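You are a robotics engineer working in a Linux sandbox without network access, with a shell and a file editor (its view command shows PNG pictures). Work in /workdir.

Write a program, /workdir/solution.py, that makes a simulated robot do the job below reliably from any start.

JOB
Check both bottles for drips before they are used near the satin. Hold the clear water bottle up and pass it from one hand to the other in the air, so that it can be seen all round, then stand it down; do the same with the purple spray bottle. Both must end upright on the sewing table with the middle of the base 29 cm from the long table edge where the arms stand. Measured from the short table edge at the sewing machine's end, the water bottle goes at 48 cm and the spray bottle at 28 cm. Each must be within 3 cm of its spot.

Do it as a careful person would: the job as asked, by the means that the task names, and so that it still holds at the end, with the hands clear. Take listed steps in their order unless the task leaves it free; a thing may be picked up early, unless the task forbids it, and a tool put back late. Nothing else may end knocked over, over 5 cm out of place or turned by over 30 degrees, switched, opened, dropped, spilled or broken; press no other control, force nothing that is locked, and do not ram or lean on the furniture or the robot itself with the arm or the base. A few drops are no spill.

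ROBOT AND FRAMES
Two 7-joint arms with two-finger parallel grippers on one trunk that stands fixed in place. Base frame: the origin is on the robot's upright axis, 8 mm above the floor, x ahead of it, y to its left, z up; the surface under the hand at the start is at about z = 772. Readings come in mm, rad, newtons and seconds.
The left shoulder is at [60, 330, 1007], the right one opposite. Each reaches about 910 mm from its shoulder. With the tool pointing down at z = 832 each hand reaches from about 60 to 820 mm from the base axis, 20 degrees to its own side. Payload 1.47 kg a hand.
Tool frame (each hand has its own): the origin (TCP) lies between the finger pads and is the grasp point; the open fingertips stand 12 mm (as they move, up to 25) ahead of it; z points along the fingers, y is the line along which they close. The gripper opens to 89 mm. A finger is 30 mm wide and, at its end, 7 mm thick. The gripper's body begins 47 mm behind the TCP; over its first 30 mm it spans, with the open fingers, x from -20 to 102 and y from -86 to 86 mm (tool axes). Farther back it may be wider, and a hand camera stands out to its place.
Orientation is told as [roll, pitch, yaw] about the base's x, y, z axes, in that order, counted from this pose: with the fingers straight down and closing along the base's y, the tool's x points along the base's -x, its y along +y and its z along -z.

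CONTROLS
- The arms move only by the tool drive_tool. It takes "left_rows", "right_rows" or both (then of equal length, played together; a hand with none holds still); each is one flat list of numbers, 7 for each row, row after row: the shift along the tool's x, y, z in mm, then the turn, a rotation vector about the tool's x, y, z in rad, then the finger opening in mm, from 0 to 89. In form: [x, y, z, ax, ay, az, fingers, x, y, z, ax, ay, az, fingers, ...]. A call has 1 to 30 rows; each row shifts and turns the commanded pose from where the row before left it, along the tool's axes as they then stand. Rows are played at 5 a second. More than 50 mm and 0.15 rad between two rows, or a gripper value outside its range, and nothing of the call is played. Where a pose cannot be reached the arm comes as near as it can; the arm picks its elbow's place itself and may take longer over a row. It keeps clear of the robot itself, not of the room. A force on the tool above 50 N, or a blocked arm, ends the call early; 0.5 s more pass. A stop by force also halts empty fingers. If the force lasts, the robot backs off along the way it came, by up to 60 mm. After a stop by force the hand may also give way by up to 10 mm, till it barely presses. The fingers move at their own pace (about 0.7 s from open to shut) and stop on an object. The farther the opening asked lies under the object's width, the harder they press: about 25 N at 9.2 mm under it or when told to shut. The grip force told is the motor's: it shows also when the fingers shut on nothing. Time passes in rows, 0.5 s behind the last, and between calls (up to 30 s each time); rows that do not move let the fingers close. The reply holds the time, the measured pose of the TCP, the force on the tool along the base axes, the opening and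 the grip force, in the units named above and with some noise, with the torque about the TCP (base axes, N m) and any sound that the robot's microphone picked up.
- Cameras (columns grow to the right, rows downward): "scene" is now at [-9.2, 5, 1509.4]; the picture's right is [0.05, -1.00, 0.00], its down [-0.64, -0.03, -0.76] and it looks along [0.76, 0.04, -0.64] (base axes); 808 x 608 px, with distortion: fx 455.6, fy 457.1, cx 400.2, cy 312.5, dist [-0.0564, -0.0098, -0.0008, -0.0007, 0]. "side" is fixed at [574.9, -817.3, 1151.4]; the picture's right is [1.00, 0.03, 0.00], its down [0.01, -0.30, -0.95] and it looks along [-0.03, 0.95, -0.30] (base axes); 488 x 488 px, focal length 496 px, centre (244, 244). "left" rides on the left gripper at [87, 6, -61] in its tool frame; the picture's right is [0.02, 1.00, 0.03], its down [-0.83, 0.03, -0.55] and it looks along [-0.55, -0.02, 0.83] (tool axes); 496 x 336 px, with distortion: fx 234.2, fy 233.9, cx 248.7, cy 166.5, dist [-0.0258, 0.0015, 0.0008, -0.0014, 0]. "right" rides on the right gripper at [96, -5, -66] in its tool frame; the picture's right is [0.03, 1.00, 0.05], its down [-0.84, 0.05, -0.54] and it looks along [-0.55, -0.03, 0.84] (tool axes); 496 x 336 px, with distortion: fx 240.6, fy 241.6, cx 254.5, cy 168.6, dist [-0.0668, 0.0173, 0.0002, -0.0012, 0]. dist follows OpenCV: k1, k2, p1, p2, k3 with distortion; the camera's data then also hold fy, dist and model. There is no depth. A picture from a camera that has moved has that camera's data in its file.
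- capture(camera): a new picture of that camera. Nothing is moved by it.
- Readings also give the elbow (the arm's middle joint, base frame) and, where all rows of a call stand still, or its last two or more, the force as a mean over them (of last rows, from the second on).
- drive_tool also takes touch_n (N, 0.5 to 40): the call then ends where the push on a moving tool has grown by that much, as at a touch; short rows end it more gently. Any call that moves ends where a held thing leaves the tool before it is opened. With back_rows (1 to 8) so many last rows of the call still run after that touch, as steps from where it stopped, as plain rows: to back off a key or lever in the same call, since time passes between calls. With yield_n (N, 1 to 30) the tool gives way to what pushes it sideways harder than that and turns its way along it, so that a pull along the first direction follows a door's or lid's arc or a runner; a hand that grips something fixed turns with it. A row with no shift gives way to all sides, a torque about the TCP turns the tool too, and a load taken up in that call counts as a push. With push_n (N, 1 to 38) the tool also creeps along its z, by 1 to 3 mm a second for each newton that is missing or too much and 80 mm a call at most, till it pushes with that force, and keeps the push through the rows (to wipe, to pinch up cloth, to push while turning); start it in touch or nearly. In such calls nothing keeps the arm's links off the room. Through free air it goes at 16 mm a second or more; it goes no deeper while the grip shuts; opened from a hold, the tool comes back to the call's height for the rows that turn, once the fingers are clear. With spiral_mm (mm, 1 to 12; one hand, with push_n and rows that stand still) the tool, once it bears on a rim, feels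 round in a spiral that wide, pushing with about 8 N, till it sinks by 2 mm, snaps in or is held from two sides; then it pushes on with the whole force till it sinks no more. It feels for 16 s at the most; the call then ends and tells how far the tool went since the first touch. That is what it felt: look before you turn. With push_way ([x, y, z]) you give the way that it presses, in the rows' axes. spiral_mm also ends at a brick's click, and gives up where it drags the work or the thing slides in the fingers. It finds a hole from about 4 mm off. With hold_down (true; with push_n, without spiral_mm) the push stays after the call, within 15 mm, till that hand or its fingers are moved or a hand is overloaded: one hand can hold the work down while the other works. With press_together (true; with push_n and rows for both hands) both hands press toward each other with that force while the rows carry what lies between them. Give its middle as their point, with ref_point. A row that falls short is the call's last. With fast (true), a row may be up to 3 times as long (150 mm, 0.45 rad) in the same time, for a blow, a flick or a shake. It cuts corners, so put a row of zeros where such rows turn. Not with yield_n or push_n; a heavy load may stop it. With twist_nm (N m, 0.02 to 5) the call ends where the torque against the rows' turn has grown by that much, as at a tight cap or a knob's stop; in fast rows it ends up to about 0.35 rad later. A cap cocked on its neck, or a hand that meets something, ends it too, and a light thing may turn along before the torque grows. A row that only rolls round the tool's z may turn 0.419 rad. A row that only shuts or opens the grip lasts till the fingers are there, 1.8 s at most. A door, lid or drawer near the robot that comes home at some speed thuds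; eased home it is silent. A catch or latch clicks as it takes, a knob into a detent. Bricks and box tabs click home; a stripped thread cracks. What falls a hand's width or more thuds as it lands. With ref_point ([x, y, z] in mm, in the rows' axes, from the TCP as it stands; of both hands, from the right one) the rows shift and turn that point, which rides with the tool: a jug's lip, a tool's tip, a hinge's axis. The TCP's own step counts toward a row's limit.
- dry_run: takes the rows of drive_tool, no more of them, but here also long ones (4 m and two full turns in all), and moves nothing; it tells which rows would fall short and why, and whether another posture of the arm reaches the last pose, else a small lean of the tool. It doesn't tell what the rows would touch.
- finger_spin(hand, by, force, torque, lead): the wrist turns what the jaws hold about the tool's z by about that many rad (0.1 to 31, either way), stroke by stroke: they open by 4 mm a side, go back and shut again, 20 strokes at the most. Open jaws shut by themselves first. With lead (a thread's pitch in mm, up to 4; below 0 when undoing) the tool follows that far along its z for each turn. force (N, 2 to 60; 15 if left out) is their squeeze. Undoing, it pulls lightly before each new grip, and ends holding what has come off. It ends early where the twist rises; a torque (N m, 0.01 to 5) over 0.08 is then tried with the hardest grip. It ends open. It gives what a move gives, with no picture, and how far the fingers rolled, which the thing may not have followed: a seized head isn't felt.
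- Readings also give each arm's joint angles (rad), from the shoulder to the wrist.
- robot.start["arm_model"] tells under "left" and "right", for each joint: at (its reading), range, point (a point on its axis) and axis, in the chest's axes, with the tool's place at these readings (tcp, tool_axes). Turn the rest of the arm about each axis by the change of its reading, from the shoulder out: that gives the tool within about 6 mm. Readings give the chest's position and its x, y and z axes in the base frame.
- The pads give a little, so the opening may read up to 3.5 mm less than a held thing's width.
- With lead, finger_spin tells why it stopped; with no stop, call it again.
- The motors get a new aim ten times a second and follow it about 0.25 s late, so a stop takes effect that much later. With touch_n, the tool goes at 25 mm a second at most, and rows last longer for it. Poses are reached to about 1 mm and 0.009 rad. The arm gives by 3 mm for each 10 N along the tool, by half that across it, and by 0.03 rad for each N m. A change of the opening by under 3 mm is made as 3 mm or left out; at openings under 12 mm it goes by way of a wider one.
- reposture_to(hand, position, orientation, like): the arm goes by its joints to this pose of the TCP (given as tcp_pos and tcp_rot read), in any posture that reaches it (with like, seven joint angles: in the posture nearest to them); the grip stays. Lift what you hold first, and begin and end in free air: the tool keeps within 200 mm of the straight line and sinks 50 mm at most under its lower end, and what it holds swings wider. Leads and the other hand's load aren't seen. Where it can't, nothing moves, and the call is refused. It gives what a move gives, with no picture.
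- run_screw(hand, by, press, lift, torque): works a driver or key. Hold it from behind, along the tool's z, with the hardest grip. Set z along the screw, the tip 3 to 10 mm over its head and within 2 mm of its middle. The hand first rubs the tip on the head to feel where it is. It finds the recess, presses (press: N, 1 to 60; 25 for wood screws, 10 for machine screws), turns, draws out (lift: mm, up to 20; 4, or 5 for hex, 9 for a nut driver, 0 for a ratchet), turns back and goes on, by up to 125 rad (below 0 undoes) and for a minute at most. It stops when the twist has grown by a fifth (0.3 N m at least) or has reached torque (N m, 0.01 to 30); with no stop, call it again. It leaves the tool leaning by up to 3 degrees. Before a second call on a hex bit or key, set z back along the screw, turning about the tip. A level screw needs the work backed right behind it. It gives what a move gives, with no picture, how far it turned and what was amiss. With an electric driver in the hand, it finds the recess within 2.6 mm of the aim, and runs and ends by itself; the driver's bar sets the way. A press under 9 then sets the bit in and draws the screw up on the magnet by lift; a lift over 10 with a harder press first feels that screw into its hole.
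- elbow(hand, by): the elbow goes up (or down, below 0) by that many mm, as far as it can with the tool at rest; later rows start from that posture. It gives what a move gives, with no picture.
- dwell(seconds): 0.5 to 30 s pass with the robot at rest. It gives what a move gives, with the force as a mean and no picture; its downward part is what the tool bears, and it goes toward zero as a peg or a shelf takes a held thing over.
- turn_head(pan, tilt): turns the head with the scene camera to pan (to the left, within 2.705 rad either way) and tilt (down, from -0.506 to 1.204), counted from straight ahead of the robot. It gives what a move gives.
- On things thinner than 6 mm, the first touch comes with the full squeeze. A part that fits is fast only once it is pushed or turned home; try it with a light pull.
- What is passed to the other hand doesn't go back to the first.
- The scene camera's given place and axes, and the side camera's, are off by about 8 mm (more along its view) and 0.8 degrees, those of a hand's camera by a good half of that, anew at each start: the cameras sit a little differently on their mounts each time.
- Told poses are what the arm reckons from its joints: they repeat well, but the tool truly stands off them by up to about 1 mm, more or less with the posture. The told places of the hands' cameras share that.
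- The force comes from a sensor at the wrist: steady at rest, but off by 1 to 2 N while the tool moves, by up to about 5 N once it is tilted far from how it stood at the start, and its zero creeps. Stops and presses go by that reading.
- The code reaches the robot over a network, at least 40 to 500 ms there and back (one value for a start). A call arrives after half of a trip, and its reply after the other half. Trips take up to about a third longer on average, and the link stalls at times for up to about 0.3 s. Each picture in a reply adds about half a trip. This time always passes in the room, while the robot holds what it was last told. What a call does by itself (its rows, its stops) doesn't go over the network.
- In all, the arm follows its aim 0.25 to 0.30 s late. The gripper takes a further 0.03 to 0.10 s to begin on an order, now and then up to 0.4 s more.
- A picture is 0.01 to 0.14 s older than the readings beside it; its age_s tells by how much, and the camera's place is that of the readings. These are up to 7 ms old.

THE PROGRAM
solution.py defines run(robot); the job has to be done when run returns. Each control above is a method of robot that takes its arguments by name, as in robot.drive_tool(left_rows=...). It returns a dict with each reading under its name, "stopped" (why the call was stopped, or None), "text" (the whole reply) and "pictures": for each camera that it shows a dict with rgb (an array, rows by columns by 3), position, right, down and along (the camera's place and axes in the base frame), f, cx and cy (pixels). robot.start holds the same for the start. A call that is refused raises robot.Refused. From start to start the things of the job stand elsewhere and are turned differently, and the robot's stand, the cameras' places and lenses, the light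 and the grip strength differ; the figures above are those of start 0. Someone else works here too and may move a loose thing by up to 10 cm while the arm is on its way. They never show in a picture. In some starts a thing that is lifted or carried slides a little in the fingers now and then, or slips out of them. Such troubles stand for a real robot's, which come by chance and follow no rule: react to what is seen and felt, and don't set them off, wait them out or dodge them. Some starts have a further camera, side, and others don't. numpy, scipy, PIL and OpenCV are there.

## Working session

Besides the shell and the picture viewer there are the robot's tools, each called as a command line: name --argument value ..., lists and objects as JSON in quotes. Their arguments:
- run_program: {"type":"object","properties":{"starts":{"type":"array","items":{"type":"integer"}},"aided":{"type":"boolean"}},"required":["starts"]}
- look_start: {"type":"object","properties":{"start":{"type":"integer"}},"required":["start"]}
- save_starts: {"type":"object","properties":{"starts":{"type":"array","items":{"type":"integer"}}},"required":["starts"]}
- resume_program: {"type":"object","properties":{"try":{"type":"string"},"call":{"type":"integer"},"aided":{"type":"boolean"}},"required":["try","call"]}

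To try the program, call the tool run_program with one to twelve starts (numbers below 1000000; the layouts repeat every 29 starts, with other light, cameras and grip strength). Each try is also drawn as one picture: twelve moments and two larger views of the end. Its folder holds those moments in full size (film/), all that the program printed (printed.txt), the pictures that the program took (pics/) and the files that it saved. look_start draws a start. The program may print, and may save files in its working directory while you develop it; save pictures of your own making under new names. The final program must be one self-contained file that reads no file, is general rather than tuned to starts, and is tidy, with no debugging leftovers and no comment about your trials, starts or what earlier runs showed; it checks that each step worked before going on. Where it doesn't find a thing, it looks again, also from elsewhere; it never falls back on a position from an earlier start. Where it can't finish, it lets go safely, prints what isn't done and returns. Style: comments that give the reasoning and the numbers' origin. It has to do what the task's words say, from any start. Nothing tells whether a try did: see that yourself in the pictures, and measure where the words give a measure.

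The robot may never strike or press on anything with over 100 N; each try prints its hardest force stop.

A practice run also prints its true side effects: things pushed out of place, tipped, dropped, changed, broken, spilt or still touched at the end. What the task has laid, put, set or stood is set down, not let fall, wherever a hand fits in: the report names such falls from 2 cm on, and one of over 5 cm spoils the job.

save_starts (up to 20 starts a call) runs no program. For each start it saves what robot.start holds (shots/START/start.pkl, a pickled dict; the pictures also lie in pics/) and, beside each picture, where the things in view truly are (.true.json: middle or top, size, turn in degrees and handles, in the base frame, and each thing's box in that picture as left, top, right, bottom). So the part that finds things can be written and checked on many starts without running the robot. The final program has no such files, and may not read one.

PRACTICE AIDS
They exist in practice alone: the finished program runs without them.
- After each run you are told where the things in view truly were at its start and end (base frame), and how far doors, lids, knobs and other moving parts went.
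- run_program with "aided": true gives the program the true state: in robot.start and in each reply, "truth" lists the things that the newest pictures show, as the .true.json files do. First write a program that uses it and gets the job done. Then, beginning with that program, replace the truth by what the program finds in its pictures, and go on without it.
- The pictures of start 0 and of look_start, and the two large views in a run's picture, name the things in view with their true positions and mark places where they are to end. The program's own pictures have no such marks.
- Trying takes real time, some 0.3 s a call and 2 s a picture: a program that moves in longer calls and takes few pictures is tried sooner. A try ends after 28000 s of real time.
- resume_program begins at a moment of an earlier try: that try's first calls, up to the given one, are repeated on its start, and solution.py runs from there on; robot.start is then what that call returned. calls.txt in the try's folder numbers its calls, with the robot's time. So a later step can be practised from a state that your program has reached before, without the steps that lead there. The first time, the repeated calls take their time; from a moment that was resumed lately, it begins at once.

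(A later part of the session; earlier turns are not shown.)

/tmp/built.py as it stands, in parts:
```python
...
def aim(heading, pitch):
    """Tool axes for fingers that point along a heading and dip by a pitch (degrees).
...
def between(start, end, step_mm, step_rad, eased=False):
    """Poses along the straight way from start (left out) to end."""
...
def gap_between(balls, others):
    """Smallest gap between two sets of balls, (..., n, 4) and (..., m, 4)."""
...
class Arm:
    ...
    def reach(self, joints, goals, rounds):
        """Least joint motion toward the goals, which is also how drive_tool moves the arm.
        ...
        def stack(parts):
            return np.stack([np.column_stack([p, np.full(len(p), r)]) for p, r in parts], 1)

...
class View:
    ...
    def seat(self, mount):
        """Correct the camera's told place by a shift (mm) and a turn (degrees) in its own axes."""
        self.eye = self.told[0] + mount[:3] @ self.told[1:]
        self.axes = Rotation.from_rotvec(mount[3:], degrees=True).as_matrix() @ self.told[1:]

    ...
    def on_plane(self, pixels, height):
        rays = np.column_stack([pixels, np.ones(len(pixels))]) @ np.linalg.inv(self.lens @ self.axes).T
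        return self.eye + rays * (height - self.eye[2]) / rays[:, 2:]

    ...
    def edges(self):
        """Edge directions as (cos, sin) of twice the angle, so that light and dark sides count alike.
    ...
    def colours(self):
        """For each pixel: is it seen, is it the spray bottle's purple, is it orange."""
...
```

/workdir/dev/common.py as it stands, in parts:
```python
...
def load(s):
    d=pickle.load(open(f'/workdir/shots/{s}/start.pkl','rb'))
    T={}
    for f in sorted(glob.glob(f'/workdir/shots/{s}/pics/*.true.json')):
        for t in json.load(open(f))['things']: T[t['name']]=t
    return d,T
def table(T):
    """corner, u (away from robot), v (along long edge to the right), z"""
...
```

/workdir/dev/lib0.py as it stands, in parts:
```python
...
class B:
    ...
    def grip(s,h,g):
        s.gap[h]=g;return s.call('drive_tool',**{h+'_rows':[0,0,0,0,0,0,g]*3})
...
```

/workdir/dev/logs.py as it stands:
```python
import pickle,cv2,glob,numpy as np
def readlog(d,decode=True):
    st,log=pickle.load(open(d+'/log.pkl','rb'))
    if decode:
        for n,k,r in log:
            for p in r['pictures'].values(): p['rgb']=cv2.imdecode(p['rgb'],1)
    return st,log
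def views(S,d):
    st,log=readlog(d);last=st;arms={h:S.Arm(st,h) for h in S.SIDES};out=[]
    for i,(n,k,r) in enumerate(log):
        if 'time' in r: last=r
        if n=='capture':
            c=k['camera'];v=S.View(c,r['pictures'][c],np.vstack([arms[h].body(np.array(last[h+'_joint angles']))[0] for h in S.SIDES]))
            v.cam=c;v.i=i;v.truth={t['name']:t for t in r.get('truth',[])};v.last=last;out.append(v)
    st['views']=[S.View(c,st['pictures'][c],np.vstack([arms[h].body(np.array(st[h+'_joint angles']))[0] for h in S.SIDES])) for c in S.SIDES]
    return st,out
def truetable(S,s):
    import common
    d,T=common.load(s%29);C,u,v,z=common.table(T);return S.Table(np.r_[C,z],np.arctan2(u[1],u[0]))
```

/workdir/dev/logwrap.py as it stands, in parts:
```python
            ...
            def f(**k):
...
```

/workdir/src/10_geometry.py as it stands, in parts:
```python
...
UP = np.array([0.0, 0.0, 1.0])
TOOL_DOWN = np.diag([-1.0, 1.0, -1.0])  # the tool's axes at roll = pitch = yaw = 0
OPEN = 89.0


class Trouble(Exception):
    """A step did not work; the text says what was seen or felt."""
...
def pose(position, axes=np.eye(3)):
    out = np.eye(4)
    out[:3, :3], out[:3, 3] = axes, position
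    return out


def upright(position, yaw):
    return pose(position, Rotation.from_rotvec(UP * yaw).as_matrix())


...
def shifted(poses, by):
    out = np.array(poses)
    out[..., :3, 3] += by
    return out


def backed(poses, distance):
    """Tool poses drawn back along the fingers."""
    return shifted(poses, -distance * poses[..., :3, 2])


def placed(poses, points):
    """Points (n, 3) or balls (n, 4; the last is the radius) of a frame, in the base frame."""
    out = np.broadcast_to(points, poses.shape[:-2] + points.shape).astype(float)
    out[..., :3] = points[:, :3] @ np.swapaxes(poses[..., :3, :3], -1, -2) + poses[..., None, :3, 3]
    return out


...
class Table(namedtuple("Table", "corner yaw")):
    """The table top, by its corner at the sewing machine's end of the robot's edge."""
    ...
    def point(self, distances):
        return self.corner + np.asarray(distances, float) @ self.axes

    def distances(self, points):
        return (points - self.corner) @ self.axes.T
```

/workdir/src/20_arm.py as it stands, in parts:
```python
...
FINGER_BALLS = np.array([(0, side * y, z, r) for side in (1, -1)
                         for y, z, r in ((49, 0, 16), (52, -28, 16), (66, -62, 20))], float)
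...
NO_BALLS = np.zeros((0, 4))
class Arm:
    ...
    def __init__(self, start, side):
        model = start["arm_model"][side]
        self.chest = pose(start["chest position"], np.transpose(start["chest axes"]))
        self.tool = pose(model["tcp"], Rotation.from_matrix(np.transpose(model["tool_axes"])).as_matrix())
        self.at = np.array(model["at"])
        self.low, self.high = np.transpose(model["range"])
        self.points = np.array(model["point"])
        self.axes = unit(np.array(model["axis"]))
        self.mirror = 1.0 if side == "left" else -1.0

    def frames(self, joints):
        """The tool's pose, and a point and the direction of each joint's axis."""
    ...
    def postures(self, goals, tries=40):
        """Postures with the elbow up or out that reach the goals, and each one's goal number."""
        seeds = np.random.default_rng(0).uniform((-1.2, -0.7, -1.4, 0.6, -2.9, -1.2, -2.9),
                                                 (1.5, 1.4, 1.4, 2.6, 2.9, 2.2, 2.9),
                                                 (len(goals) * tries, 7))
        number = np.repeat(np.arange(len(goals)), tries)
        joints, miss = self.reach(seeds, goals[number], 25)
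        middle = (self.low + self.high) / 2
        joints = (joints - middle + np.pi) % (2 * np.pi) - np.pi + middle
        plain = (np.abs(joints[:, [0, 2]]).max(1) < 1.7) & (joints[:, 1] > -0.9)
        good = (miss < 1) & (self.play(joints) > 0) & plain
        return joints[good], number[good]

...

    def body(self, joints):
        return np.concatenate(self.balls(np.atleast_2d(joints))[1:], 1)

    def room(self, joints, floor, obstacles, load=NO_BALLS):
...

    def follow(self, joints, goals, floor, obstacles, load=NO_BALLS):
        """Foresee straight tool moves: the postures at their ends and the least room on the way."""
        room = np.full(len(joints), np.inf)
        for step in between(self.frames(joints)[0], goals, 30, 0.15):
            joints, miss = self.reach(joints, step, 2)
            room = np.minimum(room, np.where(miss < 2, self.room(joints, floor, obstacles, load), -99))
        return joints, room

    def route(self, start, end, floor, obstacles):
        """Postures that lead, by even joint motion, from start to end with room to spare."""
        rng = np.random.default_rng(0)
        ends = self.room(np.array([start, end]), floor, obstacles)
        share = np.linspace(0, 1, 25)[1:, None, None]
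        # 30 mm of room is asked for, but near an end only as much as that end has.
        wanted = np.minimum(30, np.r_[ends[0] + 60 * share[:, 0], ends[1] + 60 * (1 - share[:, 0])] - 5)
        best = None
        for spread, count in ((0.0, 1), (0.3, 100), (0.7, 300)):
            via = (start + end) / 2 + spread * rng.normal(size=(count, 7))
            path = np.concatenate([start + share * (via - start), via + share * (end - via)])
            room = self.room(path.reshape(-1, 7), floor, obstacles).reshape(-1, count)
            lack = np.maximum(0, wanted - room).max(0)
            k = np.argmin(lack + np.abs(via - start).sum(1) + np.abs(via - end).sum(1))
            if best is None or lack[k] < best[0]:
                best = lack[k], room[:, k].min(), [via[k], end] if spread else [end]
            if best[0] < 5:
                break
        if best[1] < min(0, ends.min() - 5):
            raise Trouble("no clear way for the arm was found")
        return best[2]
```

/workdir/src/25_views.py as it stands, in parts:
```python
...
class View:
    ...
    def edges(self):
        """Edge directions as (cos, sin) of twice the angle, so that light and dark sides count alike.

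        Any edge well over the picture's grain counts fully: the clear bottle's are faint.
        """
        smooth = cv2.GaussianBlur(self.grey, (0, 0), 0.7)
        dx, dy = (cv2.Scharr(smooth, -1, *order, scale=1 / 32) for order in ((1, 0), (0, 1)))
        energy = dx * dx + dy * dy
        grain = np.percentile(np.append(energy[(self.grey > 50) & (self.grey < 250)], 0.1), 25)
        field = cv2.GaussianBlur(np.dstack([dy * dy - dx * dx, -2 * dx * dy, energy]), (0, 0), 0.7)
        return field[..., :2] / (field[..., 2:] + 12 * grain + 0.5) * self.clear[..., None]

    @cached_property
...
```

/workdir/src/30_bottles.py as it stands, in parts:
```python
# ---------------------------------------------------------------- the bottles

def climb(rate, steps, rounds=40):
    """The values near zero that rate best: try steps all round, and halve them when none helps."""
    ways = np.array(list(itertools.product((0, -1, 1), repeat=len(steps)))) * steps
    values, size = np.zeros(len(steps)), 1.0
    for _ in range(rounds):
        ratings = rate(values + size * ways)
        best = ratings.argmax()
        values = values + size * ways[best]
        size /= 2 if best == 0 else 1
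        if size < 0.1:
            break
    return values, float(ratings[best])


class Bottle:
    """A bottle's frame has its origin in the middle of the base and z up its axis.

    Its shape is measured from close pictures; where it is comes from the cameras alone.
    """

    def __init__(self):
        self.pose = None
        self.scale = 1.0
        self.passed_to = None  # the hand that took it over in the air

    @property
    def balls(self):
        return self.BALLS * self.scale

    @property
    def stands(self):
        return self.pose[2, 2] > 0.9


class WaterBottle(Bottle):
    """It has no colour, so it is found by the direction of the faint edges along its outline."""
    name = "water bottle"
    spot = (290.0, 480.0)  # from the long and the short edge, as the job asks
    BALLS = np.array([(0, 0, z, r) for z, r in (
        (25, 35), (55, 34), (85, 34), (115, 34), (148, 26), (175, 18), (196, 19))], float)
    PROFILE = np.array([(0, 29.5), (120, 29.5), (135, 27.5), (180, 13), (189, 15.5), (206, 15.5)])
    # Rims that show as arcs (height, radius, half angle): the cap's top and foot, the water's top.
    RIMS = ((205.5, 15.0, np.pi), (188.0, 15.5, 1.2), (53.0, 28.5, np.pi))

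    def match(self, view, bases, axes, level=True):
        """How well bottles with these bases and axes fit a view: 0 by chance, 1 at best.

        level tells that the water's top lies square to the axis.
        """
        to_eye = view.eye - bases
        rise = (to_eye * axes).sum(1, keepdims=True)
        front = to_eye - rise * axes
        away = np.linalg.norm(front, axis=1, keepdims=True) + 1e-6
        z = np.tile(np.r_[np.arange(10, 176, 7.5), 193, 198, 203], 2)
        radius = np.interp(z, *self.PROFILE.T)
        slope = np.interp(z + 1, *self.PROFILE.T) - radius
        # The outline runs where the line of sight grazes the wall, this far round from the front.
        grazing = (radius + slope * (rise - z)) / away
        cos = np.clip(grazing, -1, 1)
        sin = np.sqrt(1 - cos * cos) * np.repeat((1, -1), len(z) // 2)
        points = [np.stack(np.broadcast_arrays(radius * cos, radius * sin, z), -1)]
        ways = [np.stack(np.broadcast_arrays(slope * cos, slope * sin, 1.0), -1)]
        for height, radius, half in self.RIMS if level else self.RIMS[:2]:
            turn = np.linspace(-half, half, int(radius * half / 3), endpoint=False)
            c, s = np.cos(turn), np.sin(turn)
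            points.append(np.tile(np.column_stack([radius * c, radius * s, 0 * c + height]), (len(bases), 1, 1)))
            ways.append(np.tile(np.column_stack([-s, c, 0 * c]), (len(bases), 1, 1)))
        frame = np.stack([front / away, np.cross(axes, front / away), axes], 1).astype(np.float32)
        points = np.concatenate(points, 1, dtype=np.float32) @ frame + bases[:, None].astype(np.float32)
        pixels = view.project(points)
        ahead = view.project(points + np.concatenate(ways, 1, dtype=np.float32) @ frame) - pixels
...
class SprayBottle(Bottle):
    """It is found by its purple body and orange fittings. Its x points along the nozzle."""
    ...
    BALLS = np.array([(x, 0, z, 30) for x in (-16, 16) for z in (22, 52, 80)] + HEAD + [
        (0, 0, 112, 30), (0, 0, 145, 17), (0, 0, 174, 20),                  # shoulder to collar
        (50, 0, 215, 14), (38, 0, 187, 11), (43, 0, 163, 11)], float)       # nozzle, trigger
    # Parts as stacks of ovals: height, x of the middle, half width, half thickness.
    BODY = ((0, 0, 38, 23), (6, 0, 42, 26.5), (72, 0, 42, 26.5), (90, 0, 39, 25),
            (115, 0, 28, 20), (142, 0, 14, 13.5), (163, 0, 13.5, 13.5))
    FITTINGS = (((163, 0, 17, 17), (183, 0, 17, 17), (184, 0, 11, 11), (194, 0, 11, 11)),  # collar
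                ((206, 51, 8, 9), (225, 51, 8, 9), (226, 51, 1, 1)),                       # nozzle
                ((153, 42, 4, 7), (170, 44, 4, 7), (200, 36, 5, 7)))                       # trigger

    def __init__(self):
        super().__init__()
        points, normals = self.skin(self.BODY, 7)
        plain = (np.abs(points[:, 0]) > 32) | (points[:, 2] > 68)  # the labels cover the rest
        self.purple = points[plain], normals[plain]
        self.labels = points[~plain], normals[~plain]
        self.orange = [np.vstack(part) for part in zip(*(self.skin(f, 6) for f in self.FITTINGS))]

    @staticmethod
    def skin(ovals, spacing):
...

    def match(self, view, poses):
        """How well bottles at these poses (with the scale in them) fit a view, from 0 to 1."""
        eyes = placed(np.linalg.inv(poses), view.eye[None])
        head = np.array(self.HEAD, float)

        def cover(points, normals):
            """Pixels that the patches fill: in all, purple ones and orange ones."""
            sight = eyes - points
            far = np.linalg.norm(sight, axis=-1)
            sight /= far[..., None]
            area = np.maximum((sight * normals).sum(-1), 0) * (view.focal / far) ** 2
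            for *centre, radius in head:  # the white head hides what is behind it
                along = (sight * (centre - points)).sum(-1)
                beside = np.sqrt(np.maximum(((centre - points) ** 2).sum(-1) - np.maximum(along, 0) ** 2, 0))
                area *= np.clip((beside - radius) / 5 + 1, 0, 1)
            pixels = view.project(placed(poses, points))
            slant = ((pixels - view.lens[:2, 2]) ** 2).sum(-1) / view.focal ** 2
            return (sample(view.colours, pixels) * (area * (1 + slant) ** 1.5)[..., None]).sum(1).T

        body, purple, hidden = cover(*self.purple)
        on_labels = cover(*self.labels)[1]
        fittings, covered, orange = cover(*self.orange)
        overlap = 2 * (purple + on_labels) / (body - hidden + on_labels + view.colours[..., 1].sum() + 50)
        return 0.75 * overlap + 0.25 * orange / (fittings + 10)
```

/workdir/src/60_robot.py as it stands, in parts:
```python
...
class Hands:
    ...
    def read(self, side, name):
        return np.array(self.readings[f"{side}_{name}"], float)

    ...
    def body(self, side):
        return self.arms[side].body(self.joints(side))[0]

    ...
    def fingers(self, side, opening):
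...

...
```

View /tmp/a.png

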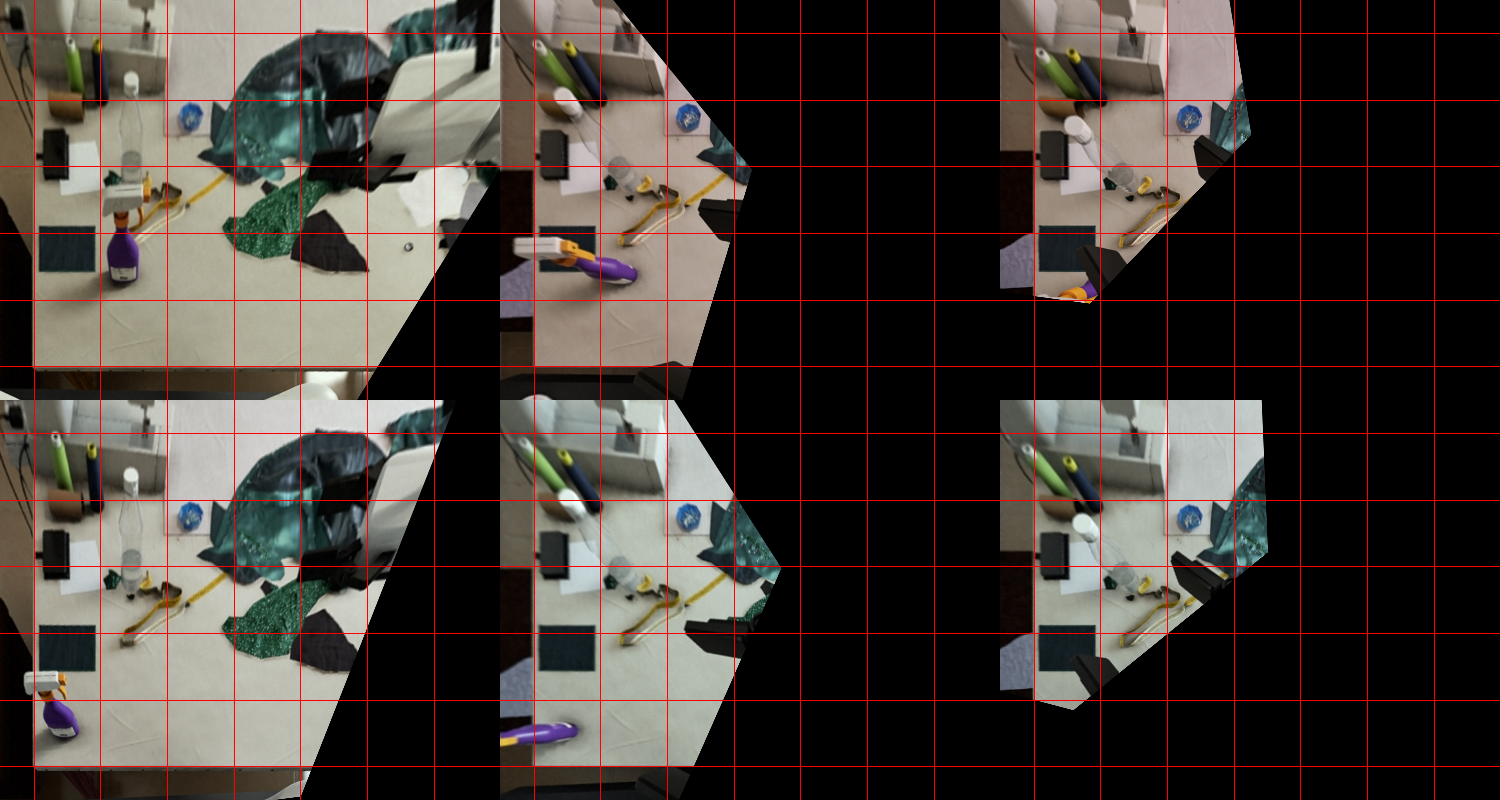

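```bash
cd /workdir && python - <<'E'
import re
p='src/30_bottles.py';s=open(p).read()
head='''# ---------------------------------------------------------------- the bottles

def climb(rate, steps, rounds=40):
    """The values near zero that rate best: try steps all round, and halve them when none helps."""
    ways = np.array(list(itertools.product(*[(0, -step, step) if step else (0,) for step in steps])))
    values, size = np.zeros(len(steps)), 1.0
    for _ in range(rounds):
        ratings = rate(values + size * ways)
        best = ratings.argmax()
        values = values + size * ways[best]
        size /= 2 if best == 0 else 1
        if size < 0.1:
            break
    return values, float(ratings[best])


def lying(heading, face=1):
    """Axes of a bottle on its side, with its top toward the heading and its y up (or down)."""
    top = np.array([np.cos(heading), np.sin(heading), 0.0])
    return np.column_stack([np.cross(face * UP, top), face * UP, top])


Sighting = namedtuple("Sighting", "rating pose scale")
# The tool's pose in the bottle's frame, and the bottle's width between the fingers.
Grip = namedtuple("Grip", "tool width")


class Bottle:
    """A bottle's frame has its origin in the middle of the base and z up its axis.

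    Its shape is measured from close pictures; where it is comes from the cameras alone.
    """

    def __init__(self):
        self.pose = None
        self.scale = 1.0
        self.passed_to = None  # the hand that took it over in the air

    @property
    def balls(self):
        return self.BALLS * self.scale

    @property
    def stands(self):
        return self.pose[2, 2] > 0.9

    def rate(self, views, poses):
        """The sum over the views of how well the bottle fits at each of the poses."""
        return np.concatenate([sum(self.match(view, poses[k:k + 20000]) for view in views)
                               for k in range(0, len(poses), 20000)])

    def fit(self, views, start, frame, steps):
        """The best pose near start. steps: three shifts and three turns in the frame, and the scale."""
        def trials(values):
            nudges = np.tile(np.eye(4), (len(values), 1, 1))
            nudges[:, :3, 3], nudges[:, :3, :3] = values[:, :3], Rotation.from_rotvec(values[:, 3:6]).as_matrix()
            return frame @ nudges @ np.linalg.inv(frame) @ start, self.scale + values[:, 6]

        values, rating = climb(lambda values: self.rate(views, scaled(*trials(values))), steps)
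        return Sighting(rating, *(part[0] for part in trials(values[None])))

    def search(self, views, guesses, steps):
        """Fit the best few of the guesses, about the bottle's middle, and keep the best fit."""
        ratings = self.rate(views, scaled(guesses, self.scale))
        ends = placed(guesses, np.array([(0, 0, 0), (60, 0, 200)]))
        sightings = []
        while len(sightings) < self.RIVALS and np.isfinite(ratings).any():
            k = ratings.argmax()
            sightings.append(self.fit(views, guesses[k], guesses[k] @ pose(90 * UP), steps))
            ratings[np.abs(ends - ends[k]).max((1, 2)) < 25] = -np.inf
        return max(sightings, key=lambda sighting: sighting.rating)


'''
i=s.index('class WaterBottle');s=head+s[i:]
s=s.replace('''    def match(self, view, bases, axes, level=True):
        """How well bottles with these bases and axes fit a view: 0 by chance, 1 at best.

        level tells that the water's top lies square to the axis.
        """
''','''    RIVALS = 8

    def sightings(self, views, table):
        """The best fit of a standing bottle, then that of a lying one, anywhere within reach."""
        # An outline is about 5 mm wide at the cameras' distance, which sets the grids' steps.
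        yield self.search(views, spread(np.eye(3), table.grid(4, 4)), (3, 3, 0, 0, 0, 0, 0))
        guesses = [spread(lying(heading), table.grid(25, 5, heading) + 29.5 * UP) @ pose(-90 * UP)
                   for heading in np.radians(np.arange(0, 360, 5))]
        yield self.search(views, np.vstack(guesses), (3, 0, 8, 0, 0.04, 0, 0))

    def match(self, view, poses):
        """How well bottles at these poses fit a view: 0 by chance, 1 at best."""
        bases, axes = poses[:, :3, 3], poses[:, :3, 2]
''').replace("self.RIMS if level else","self.RIMS if axes[0, 2] > 0.7 else").replace("(53.0, 28.5, np.pi))\n\n    RIVALS","(53.0, 28.5, np.pi))\n    RIVALS")
s=s.replace('''# trigger

    def __init__(self):''','''# trigger
    RIVALS = 3

    def __init__(self):''')
s=s.replace('''    def match(self, view, poses):
        """How well bottles at these poses (with''','''    def sightings(self, views, table):
        """The best fit, standing or lying, round the views' purple patches."""
        standing, fallen = [], []
        for view in views:
            _, _, sizes, middles = cv2.connectedComponentsWithStats((view.colours[..., 1] > 0.5).astype(np.uint8))
            for k in 1 + np.argsort(-sizes[1:, cv2.CC_STAT_AREA])[:1]:
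                # The middle of the purple part is 80 mm up the bottle, and 26 mm inside its face.
                high, low = (view.on_plane(middles[[k]], table.height + z)[0] for z in (80, 26))
                for angle in np.radians(np.arange(0, 360, 15)):
                    standing.append(upright(high, angle))
                    fallen += [pose(low, lying(angle, face)) for face in (1, -1)]
        if standing:
            yield max(self.search(views, np.array(standing) @ pose(-80 * UP), (6, 6, 0, 0, 0, 0.15, 0.03)),
                      self.search(views, np.array(fallen) @ pose(-80 * UP), (6, 0, 6, 0.04, 0.1, 0, 0)),
                      key=lambda sighting: sighting.rating)

    def match(self, view, poses):
        """How well bottles at these poses (with''')
open(p,'w').write(s)
p='src/10_geometry.py';s=open(p).read()
s=s.replace('''def backed(poses''','''def spread(axes, positions):
    return shifted(np.tile(pose(0, axes), (len(positions), 1, 1)), positions)


def scaled(poses, scales):
    out = np.array(poses)
    out[:, :3, :3] *= np.reshape(scales, (-1, 1, 1))
    return out


def backed(poses''')
s=s.replace('''        return (points - self.corner) @ self.axes.T
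''','''        return (points - self.corner) @ self.axes.T

    def grid(self, along, across, heading=0.0):
        """Points on the part of the top where the arms work, in steps along and across a heading."""
        steps = np.meshgrid(np.arange(-1200, 1200, along), np.arange(-1200, 1200, across))
        points = Table(self.corner, heading).point(np.stack(steps, -1).reshape(-1, 2))
        distances = self.distances(points)
        return points[((distances > 0) & (distances < WORKING_PART)).all(1)]
''')
s=s.replace("OPEN = 89.0\n","""OPEN = 89.0
# From the long and the short edge: beyond stand the spools and the machine, and the reach ends.
WORKING_PART = (720.0, 900.0)
""")
open(p,'w').write(s)
E
cd dev; cat > tfind.py <<'E'
from logs import *;from mk import *;S=mod('30');import common,time,sys
np.set_printoptions(precision=1,suppress=True,linewidth=200)
CAL=pickle.load(open('cal.pkl','rb'))
def truth(vs,n):
    for v in vs:
        if n in v.truth: return v.truth[n]
for s in range(1,13):
    st,V=views(S,f'../runs/005_start{s}');tt=truetable(S,s);tt=S.Table(tt.corner+[0,0,2.4],tt.yaw)
    for v in V: v.seat(CAL[s][v.camera])
    o=[]
    for vs in (V[:3],V[-3:]):
        b=S.SprayBottle();t0=time.time();g=next(b.sightings(vs,tt));t=truth(vs,'small spray bottle');H=t['size'][2]
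        c=S.placed(g.pose,np.array([[8.5,0,115]])*g.scale)[0]
        yaw=(np.degrees(np.arctan2(g.pose[1,0],g.pose[0,0]))-t['yaw'])%360-180
        o.append('S %.2f %s %s yaw %.0f dH %.1f up %.2f %.1fs'%(g.rating,np.round([100*b.match(v,S.scaled(g.pose[None],g.scale))[0] for v in vs]),c-t['centre'],yaw,230*g.scale-H,g.pose[2,2],time.time()-t0))
        b=S.WaterBottle();t0=time.time();g=next(b.sightings(vs,tt));t=truth(vs,'water bottle')
        G=tt.grid(4,4);G=G[np.linalg.norm(G[:,:2]-t['centre'][:2],axis=1)>25];f=b.search(vs,S.spread(np.eye(3),G),(3,3,0,0,0,0,0))
        o.append('W %.2f/%.2f %s |'%(g.rating,f.rating,g.pose[:2,3]-t['centre'][:2]))
    print(s,*o)
E
python tfind.py
```

```text
1 S 2.33 [90. 75. 68.] [-1.  -0.8  1. ] yaw -2 dH -2.8 up 1.00 2.5s W 1.74/0.72 [-0.3 -0.5] | S 2.42 [85. 78. 80.] [ 0.3 -1.   1.9] yaw -1 dH -1.1 up 1.00 2.2s W 1.84/0.76 [ 0.1 -1. ] |
2 S 2.48 [83. 76. 89.] [ 0.6 -0.1 -0.9] yaw 1 dH -5.6 up 1.00 2.2s W 1.87/0.87 [-1.4  0.9] | S 2.59 [87. 83. 89.] [-1.1 -0.5 -0. ] yaw -1 dH -3.8 up 1.00 2.4s W 1.73/0.76 [-1.6  0.4] |
3 S 2.41 [88. 68. 86.] [0.9 3.6 0.4] yaw -1 dH -3.1 up 1.00 2.9s W 1.95/0.77 [0. 2.] | S 2.55 [87. 82. 86.] [-0.1  3.1  0.8] yaw -2 dH -2.2 up 1.00 2.4s W 1.69/0.81 [0.4 1.2] |
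4 S 2.52 [88. 80. 84.] [-1.1 -1.   2.6] yaw 1 dH 0.5 up 1.00 3.3s W 1.67/0.78 [ 1.5 -0.9] | S 2.36 [81. 73. 83.] [ 0.2 -1.   2.2] yaw -0 dH -0.4 up 1.00 2.5s W 1.99/0.77 [ 0.2 -0.9] |
5 S 2.39 [87. 69. 83.] [1.6 0.3 0.5] yaw -0 dH -2.8 up 1.00 2.7s W 1.77/0.78 [ 0.3 -1.3] | S 2.34 [81. 64. 88.] [ 2.  -0.8  0.1] yaw 2 dH -3.6 up 1.00 2.6s W 1.88/0.78 [-1.3  0.5] |
6 S 2.48 [86. 74. 89.] [ 0.4 -1.1  1.7] yaw 0 dH -3.4 up 1.00 3.2s W 1.69/1.03 [-0.4 -0.7] | S 2.50 [83. 80. 87.] [ 1.7 -0.7  2.6] yaw -0 dH -1.7 up 1.00 2.1s W 1.92/0.77 [ 0.1 -0.1] |
7 S 2.46 [88. 72. 86.] [ 0.3 -0.4  1.4] yaw -0 dH -3.1 up 1.00 3.5s W 1.73/0.75 [-0.2  0.1] | S 2.49 [89. 76. 85.] [ 0.3 -0.4 -0.8] yaw -1 dH -7.4 up 1.00 2.9s W 1.63/0.79 [-0.8  0.5] |
8 S 2.57 [87. 80. 89.] [-0.4  0.8  2.1] yaw -1 dH -0.7 up 1.00 2.5s W 1.66/0.81 [ 0.2 -0.4] | S 2.49 [82. 82. 85.] [1.4 1.4 3.7] yaw -1 dH 14.0 up -0.14 2.6s W 1.96/0.51 [ 0.1 -0.1] |
9 S 2.47 [85. 77. 85.] [-0.3 -1.1  2.6] yaw -2 dH 0.4 up 1.00 2.9s W 1.61/0.71 [0.4 0.5] | S 2.34 [81. 69. 84.] [ 2.7  0.  -0.4] yaw 3 dH -5.6 up 1.00 2.6s W 1.86/0.88 [-0.1 -0. ] |
10 S 2.34 [86. 78. 69.] [ 0.1 -0.5  1.4] yaw -2 dH -0.9 up 1.00 2.9s W 1.79/0.96 [-0.1 -0.8] | S 2.45 [82. 80. 83.] [ 1.   1.  -1.6] yaw 2 dH -7.0 up 1.00 2.5s W 1.36/0.76 [-1.3  2.1] |
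11 S 2.32 [74. 70. 88.] [ 0.8  1.4 -1.9] yaw -1 dH -8.6 up 1.00 2.9s W 1.14/0.89 [-0.  -1.4] | S 2.34 [70. 76. 88.] [ 2.4  1.1 -1.9] yaw 2 dH -8.6 up 1.00 2.6s W 1.08/0.82 [ 0.4 -0.8] |
12 S 2.35 [83. 71. 82.] [ 0.2 -0.   2.2] yaw 0 dH -1.4 up 1.00 3.4s W 1.64/0.78 [ 0.5 -0.8] | S 2.44 [82. 77. 85.] [ 2.1 -0.4 -0.8] yaw 5 dH -7.4 up 1.00 2.7s W 1.89/0.73 [ 0.1 -0.4] |
```

```bash
cd /workdir/dev; cat > thp.py <<'E'
from logs import *;from mk import *;S=mod('30');import common,time,sys
np.set_printoptions(precision=1,suppress=True,linewidth=200)
CAL=pickle.load(open('cal.pkl','rb'))
def truth(vs,n):
    for v in vs:
        if n in v.truth: return v.truth[n]
for s in (1,2,6,8,10,11):
    st,V=views(S,f'../runs/005_start{s}');tt=truetable(S,s);tt=S.Table(tt.corner+[0,0,2.4],tt.yaw)
    for v in V: v.seat(CAL[s][v.camera])
    for vs in (V[:3],V[-3:],[V[8],V[9],V[2]],V[:3]+V[5:7]):
        o=[];E=[v.edges.copy() for v in vs]
        for sg in (0,2.5,4,7):
            for v,e in zip(vs,E): v.edges=e-cv2.GaussianBlur(e,(0,0),sg) if sg else e
            b=S.WaterBottle();g=next(b.sightings(vs,tt));t=truth(vs,'water bottle')
            G=tt.grid(4,4);G=G[np.linalg.norm(G[:,:2]-t['centre'][:2],axis=1)>25];f=b.search(vs,S.spread(np.eye(3),G),(3,3,0,0,0,0,0))
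            o.append('%.2f/%.2f=%.1f (%.0f)|'%(g.rating,f.rating,g.rating/f.rating,np.linalg.norm(g.pose[:2,3]-t['centre'][:2])))
        for v,e in zip(vs,E): v.edges=e
        print(s,*o,tt.distances(f.pose[:3,3]))
E
python thp.py
```

```text
1 1.74/0.72=2.4 (1)| 0.82/0.23=3.6 (0)| 1.22/0.34=3.6 (1)| 1.59/0.44=3.6 (1)| [470.6 308. ]
1 1.84/0.76=2.4 (1)| 0.71/0.27=2.7 (1)| 1.13/0.37=3.1 (1)| 1.55/0.50=3.1 (1)| [315.4 538.8]
1 1.37/0.59=2.3 (1)| 0.51/0.23=2.2 (2)| 0.79/0.35=2.3 (1)| 1.09/0.43=2.5 (1)| [704.1 221.3]
1 3.03/0.90=3.4 (1)| 1.36/0.36=3.8 (0)| 2.05/0.56=3.7 (1)| 2.69/0.69=3.9 (1)| [705.4 221.1]
2 1.87/0.87=2.1 (2)| 0.94/0.26=3.6 (2)| 1.37/0.40=3.4 (2)| 1.74/0.56=3.1 (2)| [278.4 260. ]
2 1.73/0.76=2.3 (2)| 0.68/0.26=2.6 (3)| 1.06/0.37=2.8 (2)| 1.43/0.48=3.0 (2)| [278.6 420. ]
2 1.80/0.60=3.0 (2)| 0.71/0.20=3.6 (2)| 1.09/0.28=3.9 (2)| 1.47/0.37=4.0 (2)| [248.2 267.2]
2 3.14/0.91=3.5 (2)| 1.43/0.33=4.3 (2)| 2.15/0.49=4.4 (2)| 2.79/0.64=4.4 (2)| [595.6 257.9]
6 1.69/1.03=1.6 (1)| 0.85/0.27=3.2 (0)| 1.25/0.44=2.8 (0)| 1.61/0.66=2.5 (1)| [224.7 219.1]
6 1.92/0.77=2.5 (0)| 0.81/0.22=3.6 (0)| 1.25/0.34=3.7 (0)| 1.67/0.50=3.3 (0)| [264.6 218.9]
6 1.64/0.61=2.7 (2)| 0.63/0.25=2.6 (2)| 0.98/0.33=2.9 (2)| 1.35/0.42=3.3 (2)| [697.9 415.8]
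6 2.88/1.10=2.6 (0)| 1.34/0.38=3.5 (0)| 2.01/0.53=3.8 (0)| 2.62/0.66=3.9 (0)| [501.1 266.1]
8 1.66/0.81=2.0 (0)| 0.76/0.28=2.7 (0)| 1.15/0.37=3.1 (0)| 1.52/0.47=3.3 (0)| [594.5 251.8]
8 1.96/0.51=3.9 (0)| 0.78/0.21=3.7 (0)| 1.22/0.30=4.1 (0)| 1.65/0.42=3.9 (0)| [265.4 419.7]
8 1.64/0.59=2.8 (2)| 0.62/0.28=2.2 (1)| 0.98/0.39=2.6 (2)| 1.35/0.47=2.9 (2)| [522.3 297.2]
8 2.80/0.81=3.4 (1)| 1.26/0.31=4.0 (1)| 1.89/0.44=4.4 (1)| 2.50/0.58=4.3 (1)| [593.  250.7]
10 1.79/0.96=1.9 (1)| 0.82/0.29=2.8 (1)| 1.27/0.43=2.9 (1)| 1.65/0.59=2.8 (1)| [120.   33.7]
10 1.36/0.76=1.8 (2)| 0.57/0.27=2.1 (3)| 0.88/0.40=2.2 (3)| 1.18/0.57=2.1 (3)| [257.4 216.9]
10 1.61/0.52=3.1 (1)| 0.62/0.22=2.8 (1)| 0.98/0.31=3.1 (1)| 1.35/0.40=3.3 (1)| [713.5 117.6]
10 3.01/1.08=2.8 (0)| 1.30/0.33=4.0 (1)| 2.01/0.45=4.4 (0)| 2.68/0.65=4.1 (0)| [119.7  30. ]
11 1.14/0.89=1.3 (1)| 0.57/0.23=2.4 (1)| 0.83/0.34=2.4 (1)| 1.05/0.51=2.1 (1)| [187.1 272.9]
11 1.08/0.82=1.3 (1)| 0.46/0.22=2.1 (1)| 0.69/0.33=2.1 (1)| 0.92/0.47=1.9 (1)| [293.3 269.1]
11 1.13/0.55=2.1 (1)| 0.37/0.18=2.0 (1)| 0.58/0.25=2.4 (1)| 0.82/0.29=2.8 (1)| [610.5 226.6]
11 2.40/0.91=2.6 (1)| 1.08/0.40=2.7 (1)| 1.62/0.56=2.9 (1)| 2.12/0.72=2.9 (1)| [539.3 281.3]
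```

```bash
cd /workdir && python - <<'E'
p='src/25_views.py';s=open(p).read()
s=s.replace('''        Any edge well over the picture's grain counts fully: the clear bottle's are faint.
''','''        Any edge well over the picture's grain counts fully: the clear bottle's are faint. The
        mean of the surroundings is taken off, so that broad shading, as on satin, counts nothing.
''').replace('''        return field[..., :2] / (field[..., 2:] + 12 * grain + 0.5) * self.clear[..., None]
''','''        field = field[..., :2] / (field[..., 2:] + 12 * grain + 0.5)
        return (field - cv2.GaussianBlur(field, (0, 0), 4)) * self.clear[..., None]
''')
open(p,'w').write(s)

p='src/20_arm.py';s=open(p).read()
s=s.replace('''        self.mirror = 1.0 if side == "left" else -1.0
''','''        self.mirror = 1.0 if side == "left" else -1.0
        self.rng = np.random.default_rng(0)  # a second search tries other postures than the first
''').replace('''np.random.default_rng(0).uniform((-1.2, -0.7, -1.4, 0.6, -2.9, -1.2, -2.9),
                                                 (1.5, 1.4, 1.4, 2.6, 2.9, 2.2, 2.9),
                                                 (len(goals) * tries, 7))''','''self.rng.uniform((-1.2, -0.7, -1.4, 0.6, -2.9, -1.2, -2.9),
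                                 (1.5, 1.4, 1.4, 2.6, 2.9, 2.2, 2.9), (len(goals) * tries, 7))''').replace('''        rng = np.random.default_rng(0)
        ends''','''        ends''').replace("spread * rng.normal","spread * self.rng.normal").replace("spread","scatter")
s=s.replace('''        model = start["arm_model"][side]
''','''        model = start["arm_model"][side]
        self.side = side
''')
open(p,'w').write(s)

p='src/30_bottles.py';s=open(p).read()
s=s.replace('''# The tool's pose in the bottle's frame, and the bottle's width between the fingers.
Grip = namedtuple("Grip", "tool width")
''','''# A way to hold a bottle on the table: its pose there, the tool's pose in its frame, and its width
# between the fingers.
Hold = namedtuple("Hold", "stand grip width")
''')
a=s.index('    def search(self');b=s.index('class WaterBottle')
s=s[:a]+'''    def search(self, views, guesses, steps):
        """The best fit from the best few guesses, and how well guesses rate far from it."""
        ratings = self.rate(views, scaled(guesses, self.scale))
        marks = placed(guesses, np.array([(0, 0, 90), (60, 0, 200)]))
        untried = np.ones(len(guesses), bool)
        sightings = []
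        while len(sightings) < self.RIVALS and untried.any():
            k = np.where(untried, ratings, -np.inf).argmax()
            sightings.append(self.fit(views, guesses[k], guesses[k] @ pose(90 * UP), steps))
            untried &= np.abs(marks - marks[k]).max((1, 2)) > 25
        best = max(sightings, key=lambda sighting: sighting.rating)
        far = np.linalg.norm(marks[:, 0] - placed(best.pose, 90 * UP[None]), axis=1) > 150
        return best, ratings[far].max(initial=0)

    def lying_holds(self, height, rise, width):
        """From above across a lying bottle, with the camera on top once the bottle is upright."""
        face = np.sign(self.pose[2, 1])
        return [Hold(self.pose, pose((0, face * rise, height), aim(-90 * face, pitch)), width)
                for pitch in (0, 6, 12)]


'''+s[b:]
a=s.index('    def sightings(self');b=s.index('    def match(self')
s=s[:a]+'''    def holds(self):
        """The body is round, so any heading on the robot's side of it will do.

        Its straight part ends 130 mm up: the 30 mm wide fingers of both hands fit on it, one
        pair above the other. On a lying bottle the fingertips end 12 mm over the table.
        """
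        if not self.stands:
            return self.lying_holds(90, 3, 59)
        return [Hold(upright(self.pose[:3, 3], yaw), pose((-5, 0, 114), aim(0, pitch)), 59)
                for yaw in np.radians(np.arange(-120, 121, 10)) for pitch in (5, 15)]

    def takes(self, stand):
        return [Hold(stand, pose((5, 0, 62), aim(180, pitch)), 59) for pitch in (12, 18)]

    def sight(self, views, table, fallen):
        """The fit that stands well out from all others on the table, or None."""
        # An outline is about 5 mm wide at the cameras' distance, which sets the grids' steps.
        best, chance = self.search(views, spread(np.eye(3), table.grid(4, 4)), (3, 3, 0, 0, 0, 0, 0))
        if fallen and best.rating < 1.8 * chance:
            guesses = [spread(lying(heading), table.grid(25, 5, heading) + 29.5 * UP) @ pose(-90 * UP)
                       for heading in np.radians(np.arange(0, 360, 5))]
            best, chance = self.search(views, np.vstack(guesses), (3, 0, 8, 0, 0.04, 0, 0))
        return best if best.rating >= 1.8 * chance else None

'''+s[b:]
s=s.replace("    RIVALS = 8\n","    RIVALS = 8\n    SHUT = 48.0  # its thin wall gives, and is then squeezed with about 17 N\n")
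s=s.replace("    RIVALS = 3\n","    RIVALS = 3\n    SHUT = 10.0  # it is stiff and weighs 6 N, so it gets the full squeeze\n")
a=s.index('    def sightings(self');b=s.index('    def match(self',a)
s=s[:a]+'''    def holds(self):
        """From above by the flat sides of the head, from which the bottle hangs straight.

        The tips end over the collar, and the fingers stay 20 mm behind the trigger. A lying
        bottle is too wide for the hand, save at its shoulder, where its weight balances.
        """
        if not self.stands:
            return self.lying_holds(116 * self.scale, 7, 62 * self.scale)
        return [Hold(self.pose, pose((-4, 0, self.HEIGHT * self.scale - 12), aim(heading, pitch)), 25 * self.scale)
                for heading, pitch in ((0, 45), (0, 70), (180, 80))]

    def takes(self, stand):
        return [Hold(stand, pose((12 * way, 0, 75), aim(90 + 90 * way, 8)), 53 * self.scale) for way in (-1, 1)]

    def sight(self, views, table, fallen):
        """The best fit round the views' purple patches, or None unless two views bear it out."""
        patches = []
        for view in views:
            _, _, sizes, middles = cv2.connectedComponentsWithStats((view.colours[..., 1] > 0.5).astype(np.uint8))
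            if len(sizes) > 1:
                patches.append((view, middles[[1 + sizes[1:, cv2.CC_STAT_AREA].argmax()]]))
        if not patches:
            return None

        def around_patches(height, attitudes, steps):  # the purple's middle is 80 mm up the bottle
            guesses = [pose(view.on_plane(pixel, table.height + height)[0], axes) @ pose(-80 * UP)
                       for view, pixel in patches for axes in attitudes]
            return self.search(views, np.array(guesses), steps)[0]

        angles = np.radians(np.arange(0, 360, 15))
        best = around_patches(80, [upright(0, yaw)[:3, :3] for yaw in angles], (6, 6, 0, 0, 0, 0.15, 0.03))
        if fallen:
            attitudes = [lying(heading, face) for heading in angles for face in (1, -1)]
            best = max(best, around_patches(26 * self.scale, attitudes, (6, 0, 6, 0.04, 0.1, 0, 0)),
                       key=lambda sighting: sighting.rating)
        return best if best.rating > 1 else None

'''+s[b:]
open(p,'w').write(s)
E
cat > src/40_plan.py <<'E'
# ------------------------------------------------------------------ planning

STANDOFF = 90.0   # from here the fingertips are 45 mm short of a bottle, and it fills the picture
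LIFT = 100.0      # bottles and hands rise and sink straight by this much, clear of what lies about

# One hand's part: its hold, and the arm's postures on coming to the bottle on the table and to
# the bottle in the air, and while it holds the bottle there.
Part = namedtuple("Part", "room side hold near_table near_air holding")
NO_PART = Part(-np.inf, *[None] * 5)


def best_postures(arm, holds, floor, obstacles):
    """The eight roomiest ways for an arm to hold a bottle on the table, and to come and go there.

    Gives for each the hold, the postures at the bottle and on coming to it, and the room.
    """
    tools = np.array([hold.stand @ hold.grip for hold in holds])
    joints, number = arm.postures(tools)
    if not len(joints):
        return []
    back = backed(tools[number], STANDOFF)
    near, room = arm.follow(joints, [tools[number], back, shifted(back, LIFT * UP)], floor, obstacles)
    chosen = []
    for k in np.argsort(-room):
        if room[k] > 0 and len(chosen) < 8 and all(np.abs(joints[k] - joints[c]).max() > 0.5 for c in chosen):
            chosen.append(k)
    return [(holds[number[k]], joints[k], near[k], room[k]) for k in chosen]


def best_parts(arm, bottle, holds, ends, sink, floor, obstacles):
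    """For each of the bottle's end poses, the best part that takes it there from the table.

    The bottle comes to its end from `sink` above it, and the hand then draws back.
    """
    best = [NO_PART] * len(ends)
    for hold, start, near_table, start_room in best_postures(arm, holds, floor, obstacles):
        tools = ends @ hold.grip
        lifted = np.broadcast_to(shifted(hold.stand @ hold.grip, LIFT * UP), tools.shape)
        holding, way_room = arm.follow(np.tile(start, (len(ends), 1)), [lifted, shifted(tools, sink * UP), tools],
                                       floor, obstacles, placed(np.linalg.inv(hold.grip), bottle.balls))
        near_air, back_room = arm.follow(holding, [backed(tools, STANDOFF)], floor, obstacles)
        for k, room in enumerate(np.minimum(np.minimum(way_room, back_room), start_room)):
            if room > best[k].room:
                best[k] = Part(room, arm.side, hold, near_table, near_air[k], holding[k])
    return best


def all_round(position):
    return np.array([upright(position, yaw) for yaw in np.radians(np.arange(0, 360, 15))])


def plan_pass(arms, table, bottle, obstacles):
    """The giver's part, the taker's part and the bottle's pose in the air, or None."""
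    takes = [hold for stand in all_round(table.point(bottle.spot)) for hold in bottle.takes(stand)]
    best, best_score = None, -np.inf
    for giver, taker in itertools.permutations(arms.values()):
        # The bottle is held up over the bare part of the table, well inside its edges. By choice
        # the taking hand points across the robot, toward the other arm.
        across = -taker.mirror * np.pi / 2 - np.arctan2(takes[0].grip[1, 2], takes[0].grip[0, 2])
        options = list(itertools.product((280, 380, 480), (160, 230, 300),
                                         taker.mirror * np.radians((-30, 0, 30, 90, 110))))
        airs = np.array([upright(table.point((250, along)) + height * UP, across + turn)
                         for along, height, turn in options])
        # Where the bottles are fetched, small things up to 20 mm high lie about.
        giving = best_parts(giver, bottle, bottle.holds(), airs, 0, table.height + 20, obstacles)
        if max(part.room for part in giving) <= 0:
            continue
        taking = best_parts(taker, bottle, takes, airs, 0, table.height, obstacles)
        for (_, height, turn), air, give, take in zip(options, airs, giving, taking):
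            if min(give.room, take.room) > 0:
                # The fingers pass close by design; the rest of the two arms has to stay apart.
                room = min(give.room, take.room, gap_between(giver.body(give.holding)[len(FINGER_BALLS):],
                                                             taker.body(take.holding)[len(FINGER_BALLS):]))
                score = min(room, 40) - height / 30 - abs(turn)
                if room > 0 and score > best_score:
                    best, best_score = (give, take, air), score
    return best


def plan_move(arms, table, bottle, obstacles):
    """One hand's part in standing the bottle on its spot, and the bottle's pose there, or None."""
    stands = all_round(table.point(bottle.spot))
    plans = [(part, stand) for arm in arms
             for part, stand in zip(best_parts(arm, bottle, bottle.holds(), stands, LIFT, table.height, obstacles), stands)
             if part.room > 0]
    return max(plans, key=lambda plan: plan[0].room, default=None)


E
python - <<'E'
p='/workdir/src/20_arm.py';s=open(p).read()
s=s.replace('''    def body(self, joints):
        return np.concatenate(self.balls(np.atleast_2d(joints))[1:], 1)
''','''    def body(self, posture):
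        return np.concatenate(self.balls(posture[None])[1:], 1)[0]
''')
s=s.replace('''    def follow(self, joints, goals, floor, obstacles, load=NO_BALLS):
        """Foresee straight tool moves: the postures at their ends and the least room on the way."""
        room = np.full(len(joints), np.inf)
        for step in between(self.frames(joints)[0], goals, 30, 0.15):
            joints, miss = self.reach(joints, step, 2)
            room = np.minimum(room, np.where(miss < 2, self.room(joints, floor, obstacles, load), -99))
        return joints, room
''','''    def follow(self, joints, stages, floor, obstacles, load=NO_BALLS):
        """Foresee straight tool moves, stage by stage: the last postures and the least room on the way."""
        room = np.full(len(joints), np.inf)
        for goals in stages:
            for step in between(self.frames(joints)[0], goals, 30, 0.15):
                joints, miss = self.reach(joints, step, 2)
                room = np.minimum(room, np.where(miss < 2, self.room(joints, floor, obstacles, load), -99))
        return joints, room
''')
open(p,'w').write(s)
p='/workdir/src/60_robot.py';s=open(p).read()
s=s.replace("self.arms[side].body(self.joints(side))[0]","self.arms[side].body(self.joints(side))")
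open(p,'w').write(s)
E
grep -B1 "posture off" runs/005_start*/out.txt | grep "posture off"; cat > dev/t2.py <<'E'
from logs import *
np.set_printoptions(precision=2,suppress=True,linewidth=200)
for s in range(1,13):
    st,log=readlog(f'../runs/005_start{s}',False);last=st
    for i,(n,k,r) in enumerate(log):
        if n=='reposture_to':
            h=k['hand'];q=np.array(r[h+'_joint angles'])
            if np.abs(q-k['like']).max()>0.15: print(s,i,h,'next',log[i+1][0],'\n  from',np.array(last[h+'_joint angles']),'\n  like',np.array(k['like']),'\n  got ',q)
        if 'time' in r: last=r
print(np.array(st['arm_model']['left']['range']).T)
E
cd dev; python t2.py
```

```text
runs/005_start1/out.txt:   posture off 0.16
runs/005_start12/out.txt:   posture off 0.19
runs/005_start2/out.txt:   posture off 0.3
runs/005_start3/out.txt:   posture off 0.16
runs/005_start4/out.txt:   posture off 0.18
runs/005_start6/out.txt:   posture off 0.33
runs/005_start7/out.txt:   posture off 0.55
runs/005_start7/out.txt:   posture off 0.63
runs/005_start9/out.txt:   posture off 0.16
1 148 right next reposture_to 
  from [ 0.98  0.45 -0.02  1.55 -2.17  0.62  2.02] 
  like [ 1.17  0.09 -0.53  1.57 -2.22 -0.17  1.85] 
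  got  [ 1.1   0.08 -0.46  1.6  -2.08 -0.16  1.7 ]
2 56 left next drive_tool 
  from [-1.61  1.    1.97  2.19  0.35  0.79 -1.34] 
  like [-2.28  1.17  2.12  2.24  0.19  1.21 -1.25] 
  got  [-2.49  0.88  2.15  2.22  0.49  1.32 -1.52]
3 127 right next reposture_to 
  from [ 1.07  0.35  0.05  1.47 -1.71  0.81  2.04] 
  like [ 1.09  0.   -0.13  1.55 -1.88  0.19  1.84] 
  got  [ 0.93  0.    0.02  1.55 -1.86  0.19  1.82]
4 102 left next drive_tool 
  from [ 0.43 -0.94 -0.43  2.2   0.23  1.07 -0.75] 
  like [ 0.8  -1.09 -1.01  2.24  0.27  1.23 -1.33] 
  got  [ 0.68 -0.92 -1.    2.22  0.46  1.3  -1.49]
6 41 right next reposture_to 
  from [-0.65 -0.22  0.33  2.43 -0.25  0.23 -0.59] 
  like [-0.9  -0.03  0.63  2.46 -0.91 -0.41 -0.01] 
  got  [-0.57 -0.03  0.29  2.46 -0.91 -0.41 -0.01]
7 101 right next reposture_to 
  from [-1.67  0.78  2.09  1.14 -0.22  1.19 -0.7 ] 
  like [-1.8   1.15  2.16  1.81 -0.27  1.05 -0.7 ] 
  got  [-2.06  0.79  2.08  1.81  0.27  1.05 -1.07]
7 102 right next drive_tool 
  from [-2.06  0.79  2.08  1.81  0.27  1.05 -1.07] 
  like [-1.93  1.52  2.22  2.48 -0.31  0.9  -0.7 ] 
  got  [-2.26  1.14  2.32  2.48  0.31  0.9  -1.19]
9 71 right next capture 
  from [ 0.08 -0.26  0.18  2.05  0.64  1.46 -1.16] 
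  like [ 0.81  0.06  0.24  1.72  0.07  1.21 -0.46] 
  got  [ 0.66  0.06  0.4   1.72  0.05  1.21 -0.46]
12 40 right next reposture_to 
  from [-0.6  -0.27  0.37  2.33  1.09  1.36 -1.89] 
  like [-1.03  0.06  0.98  2.27  1.07  1.21 -1.98] 
  got  [-0.85  0.04  0.8   2.26  1.08  1.23 -1.99]
[[-3.05 -2.02 -3.05 -0.05 -3.05 -1.66 -3.05]
 [ 3.05  2.06  3.05  3.16  3.05  3.11  3.05]]
```

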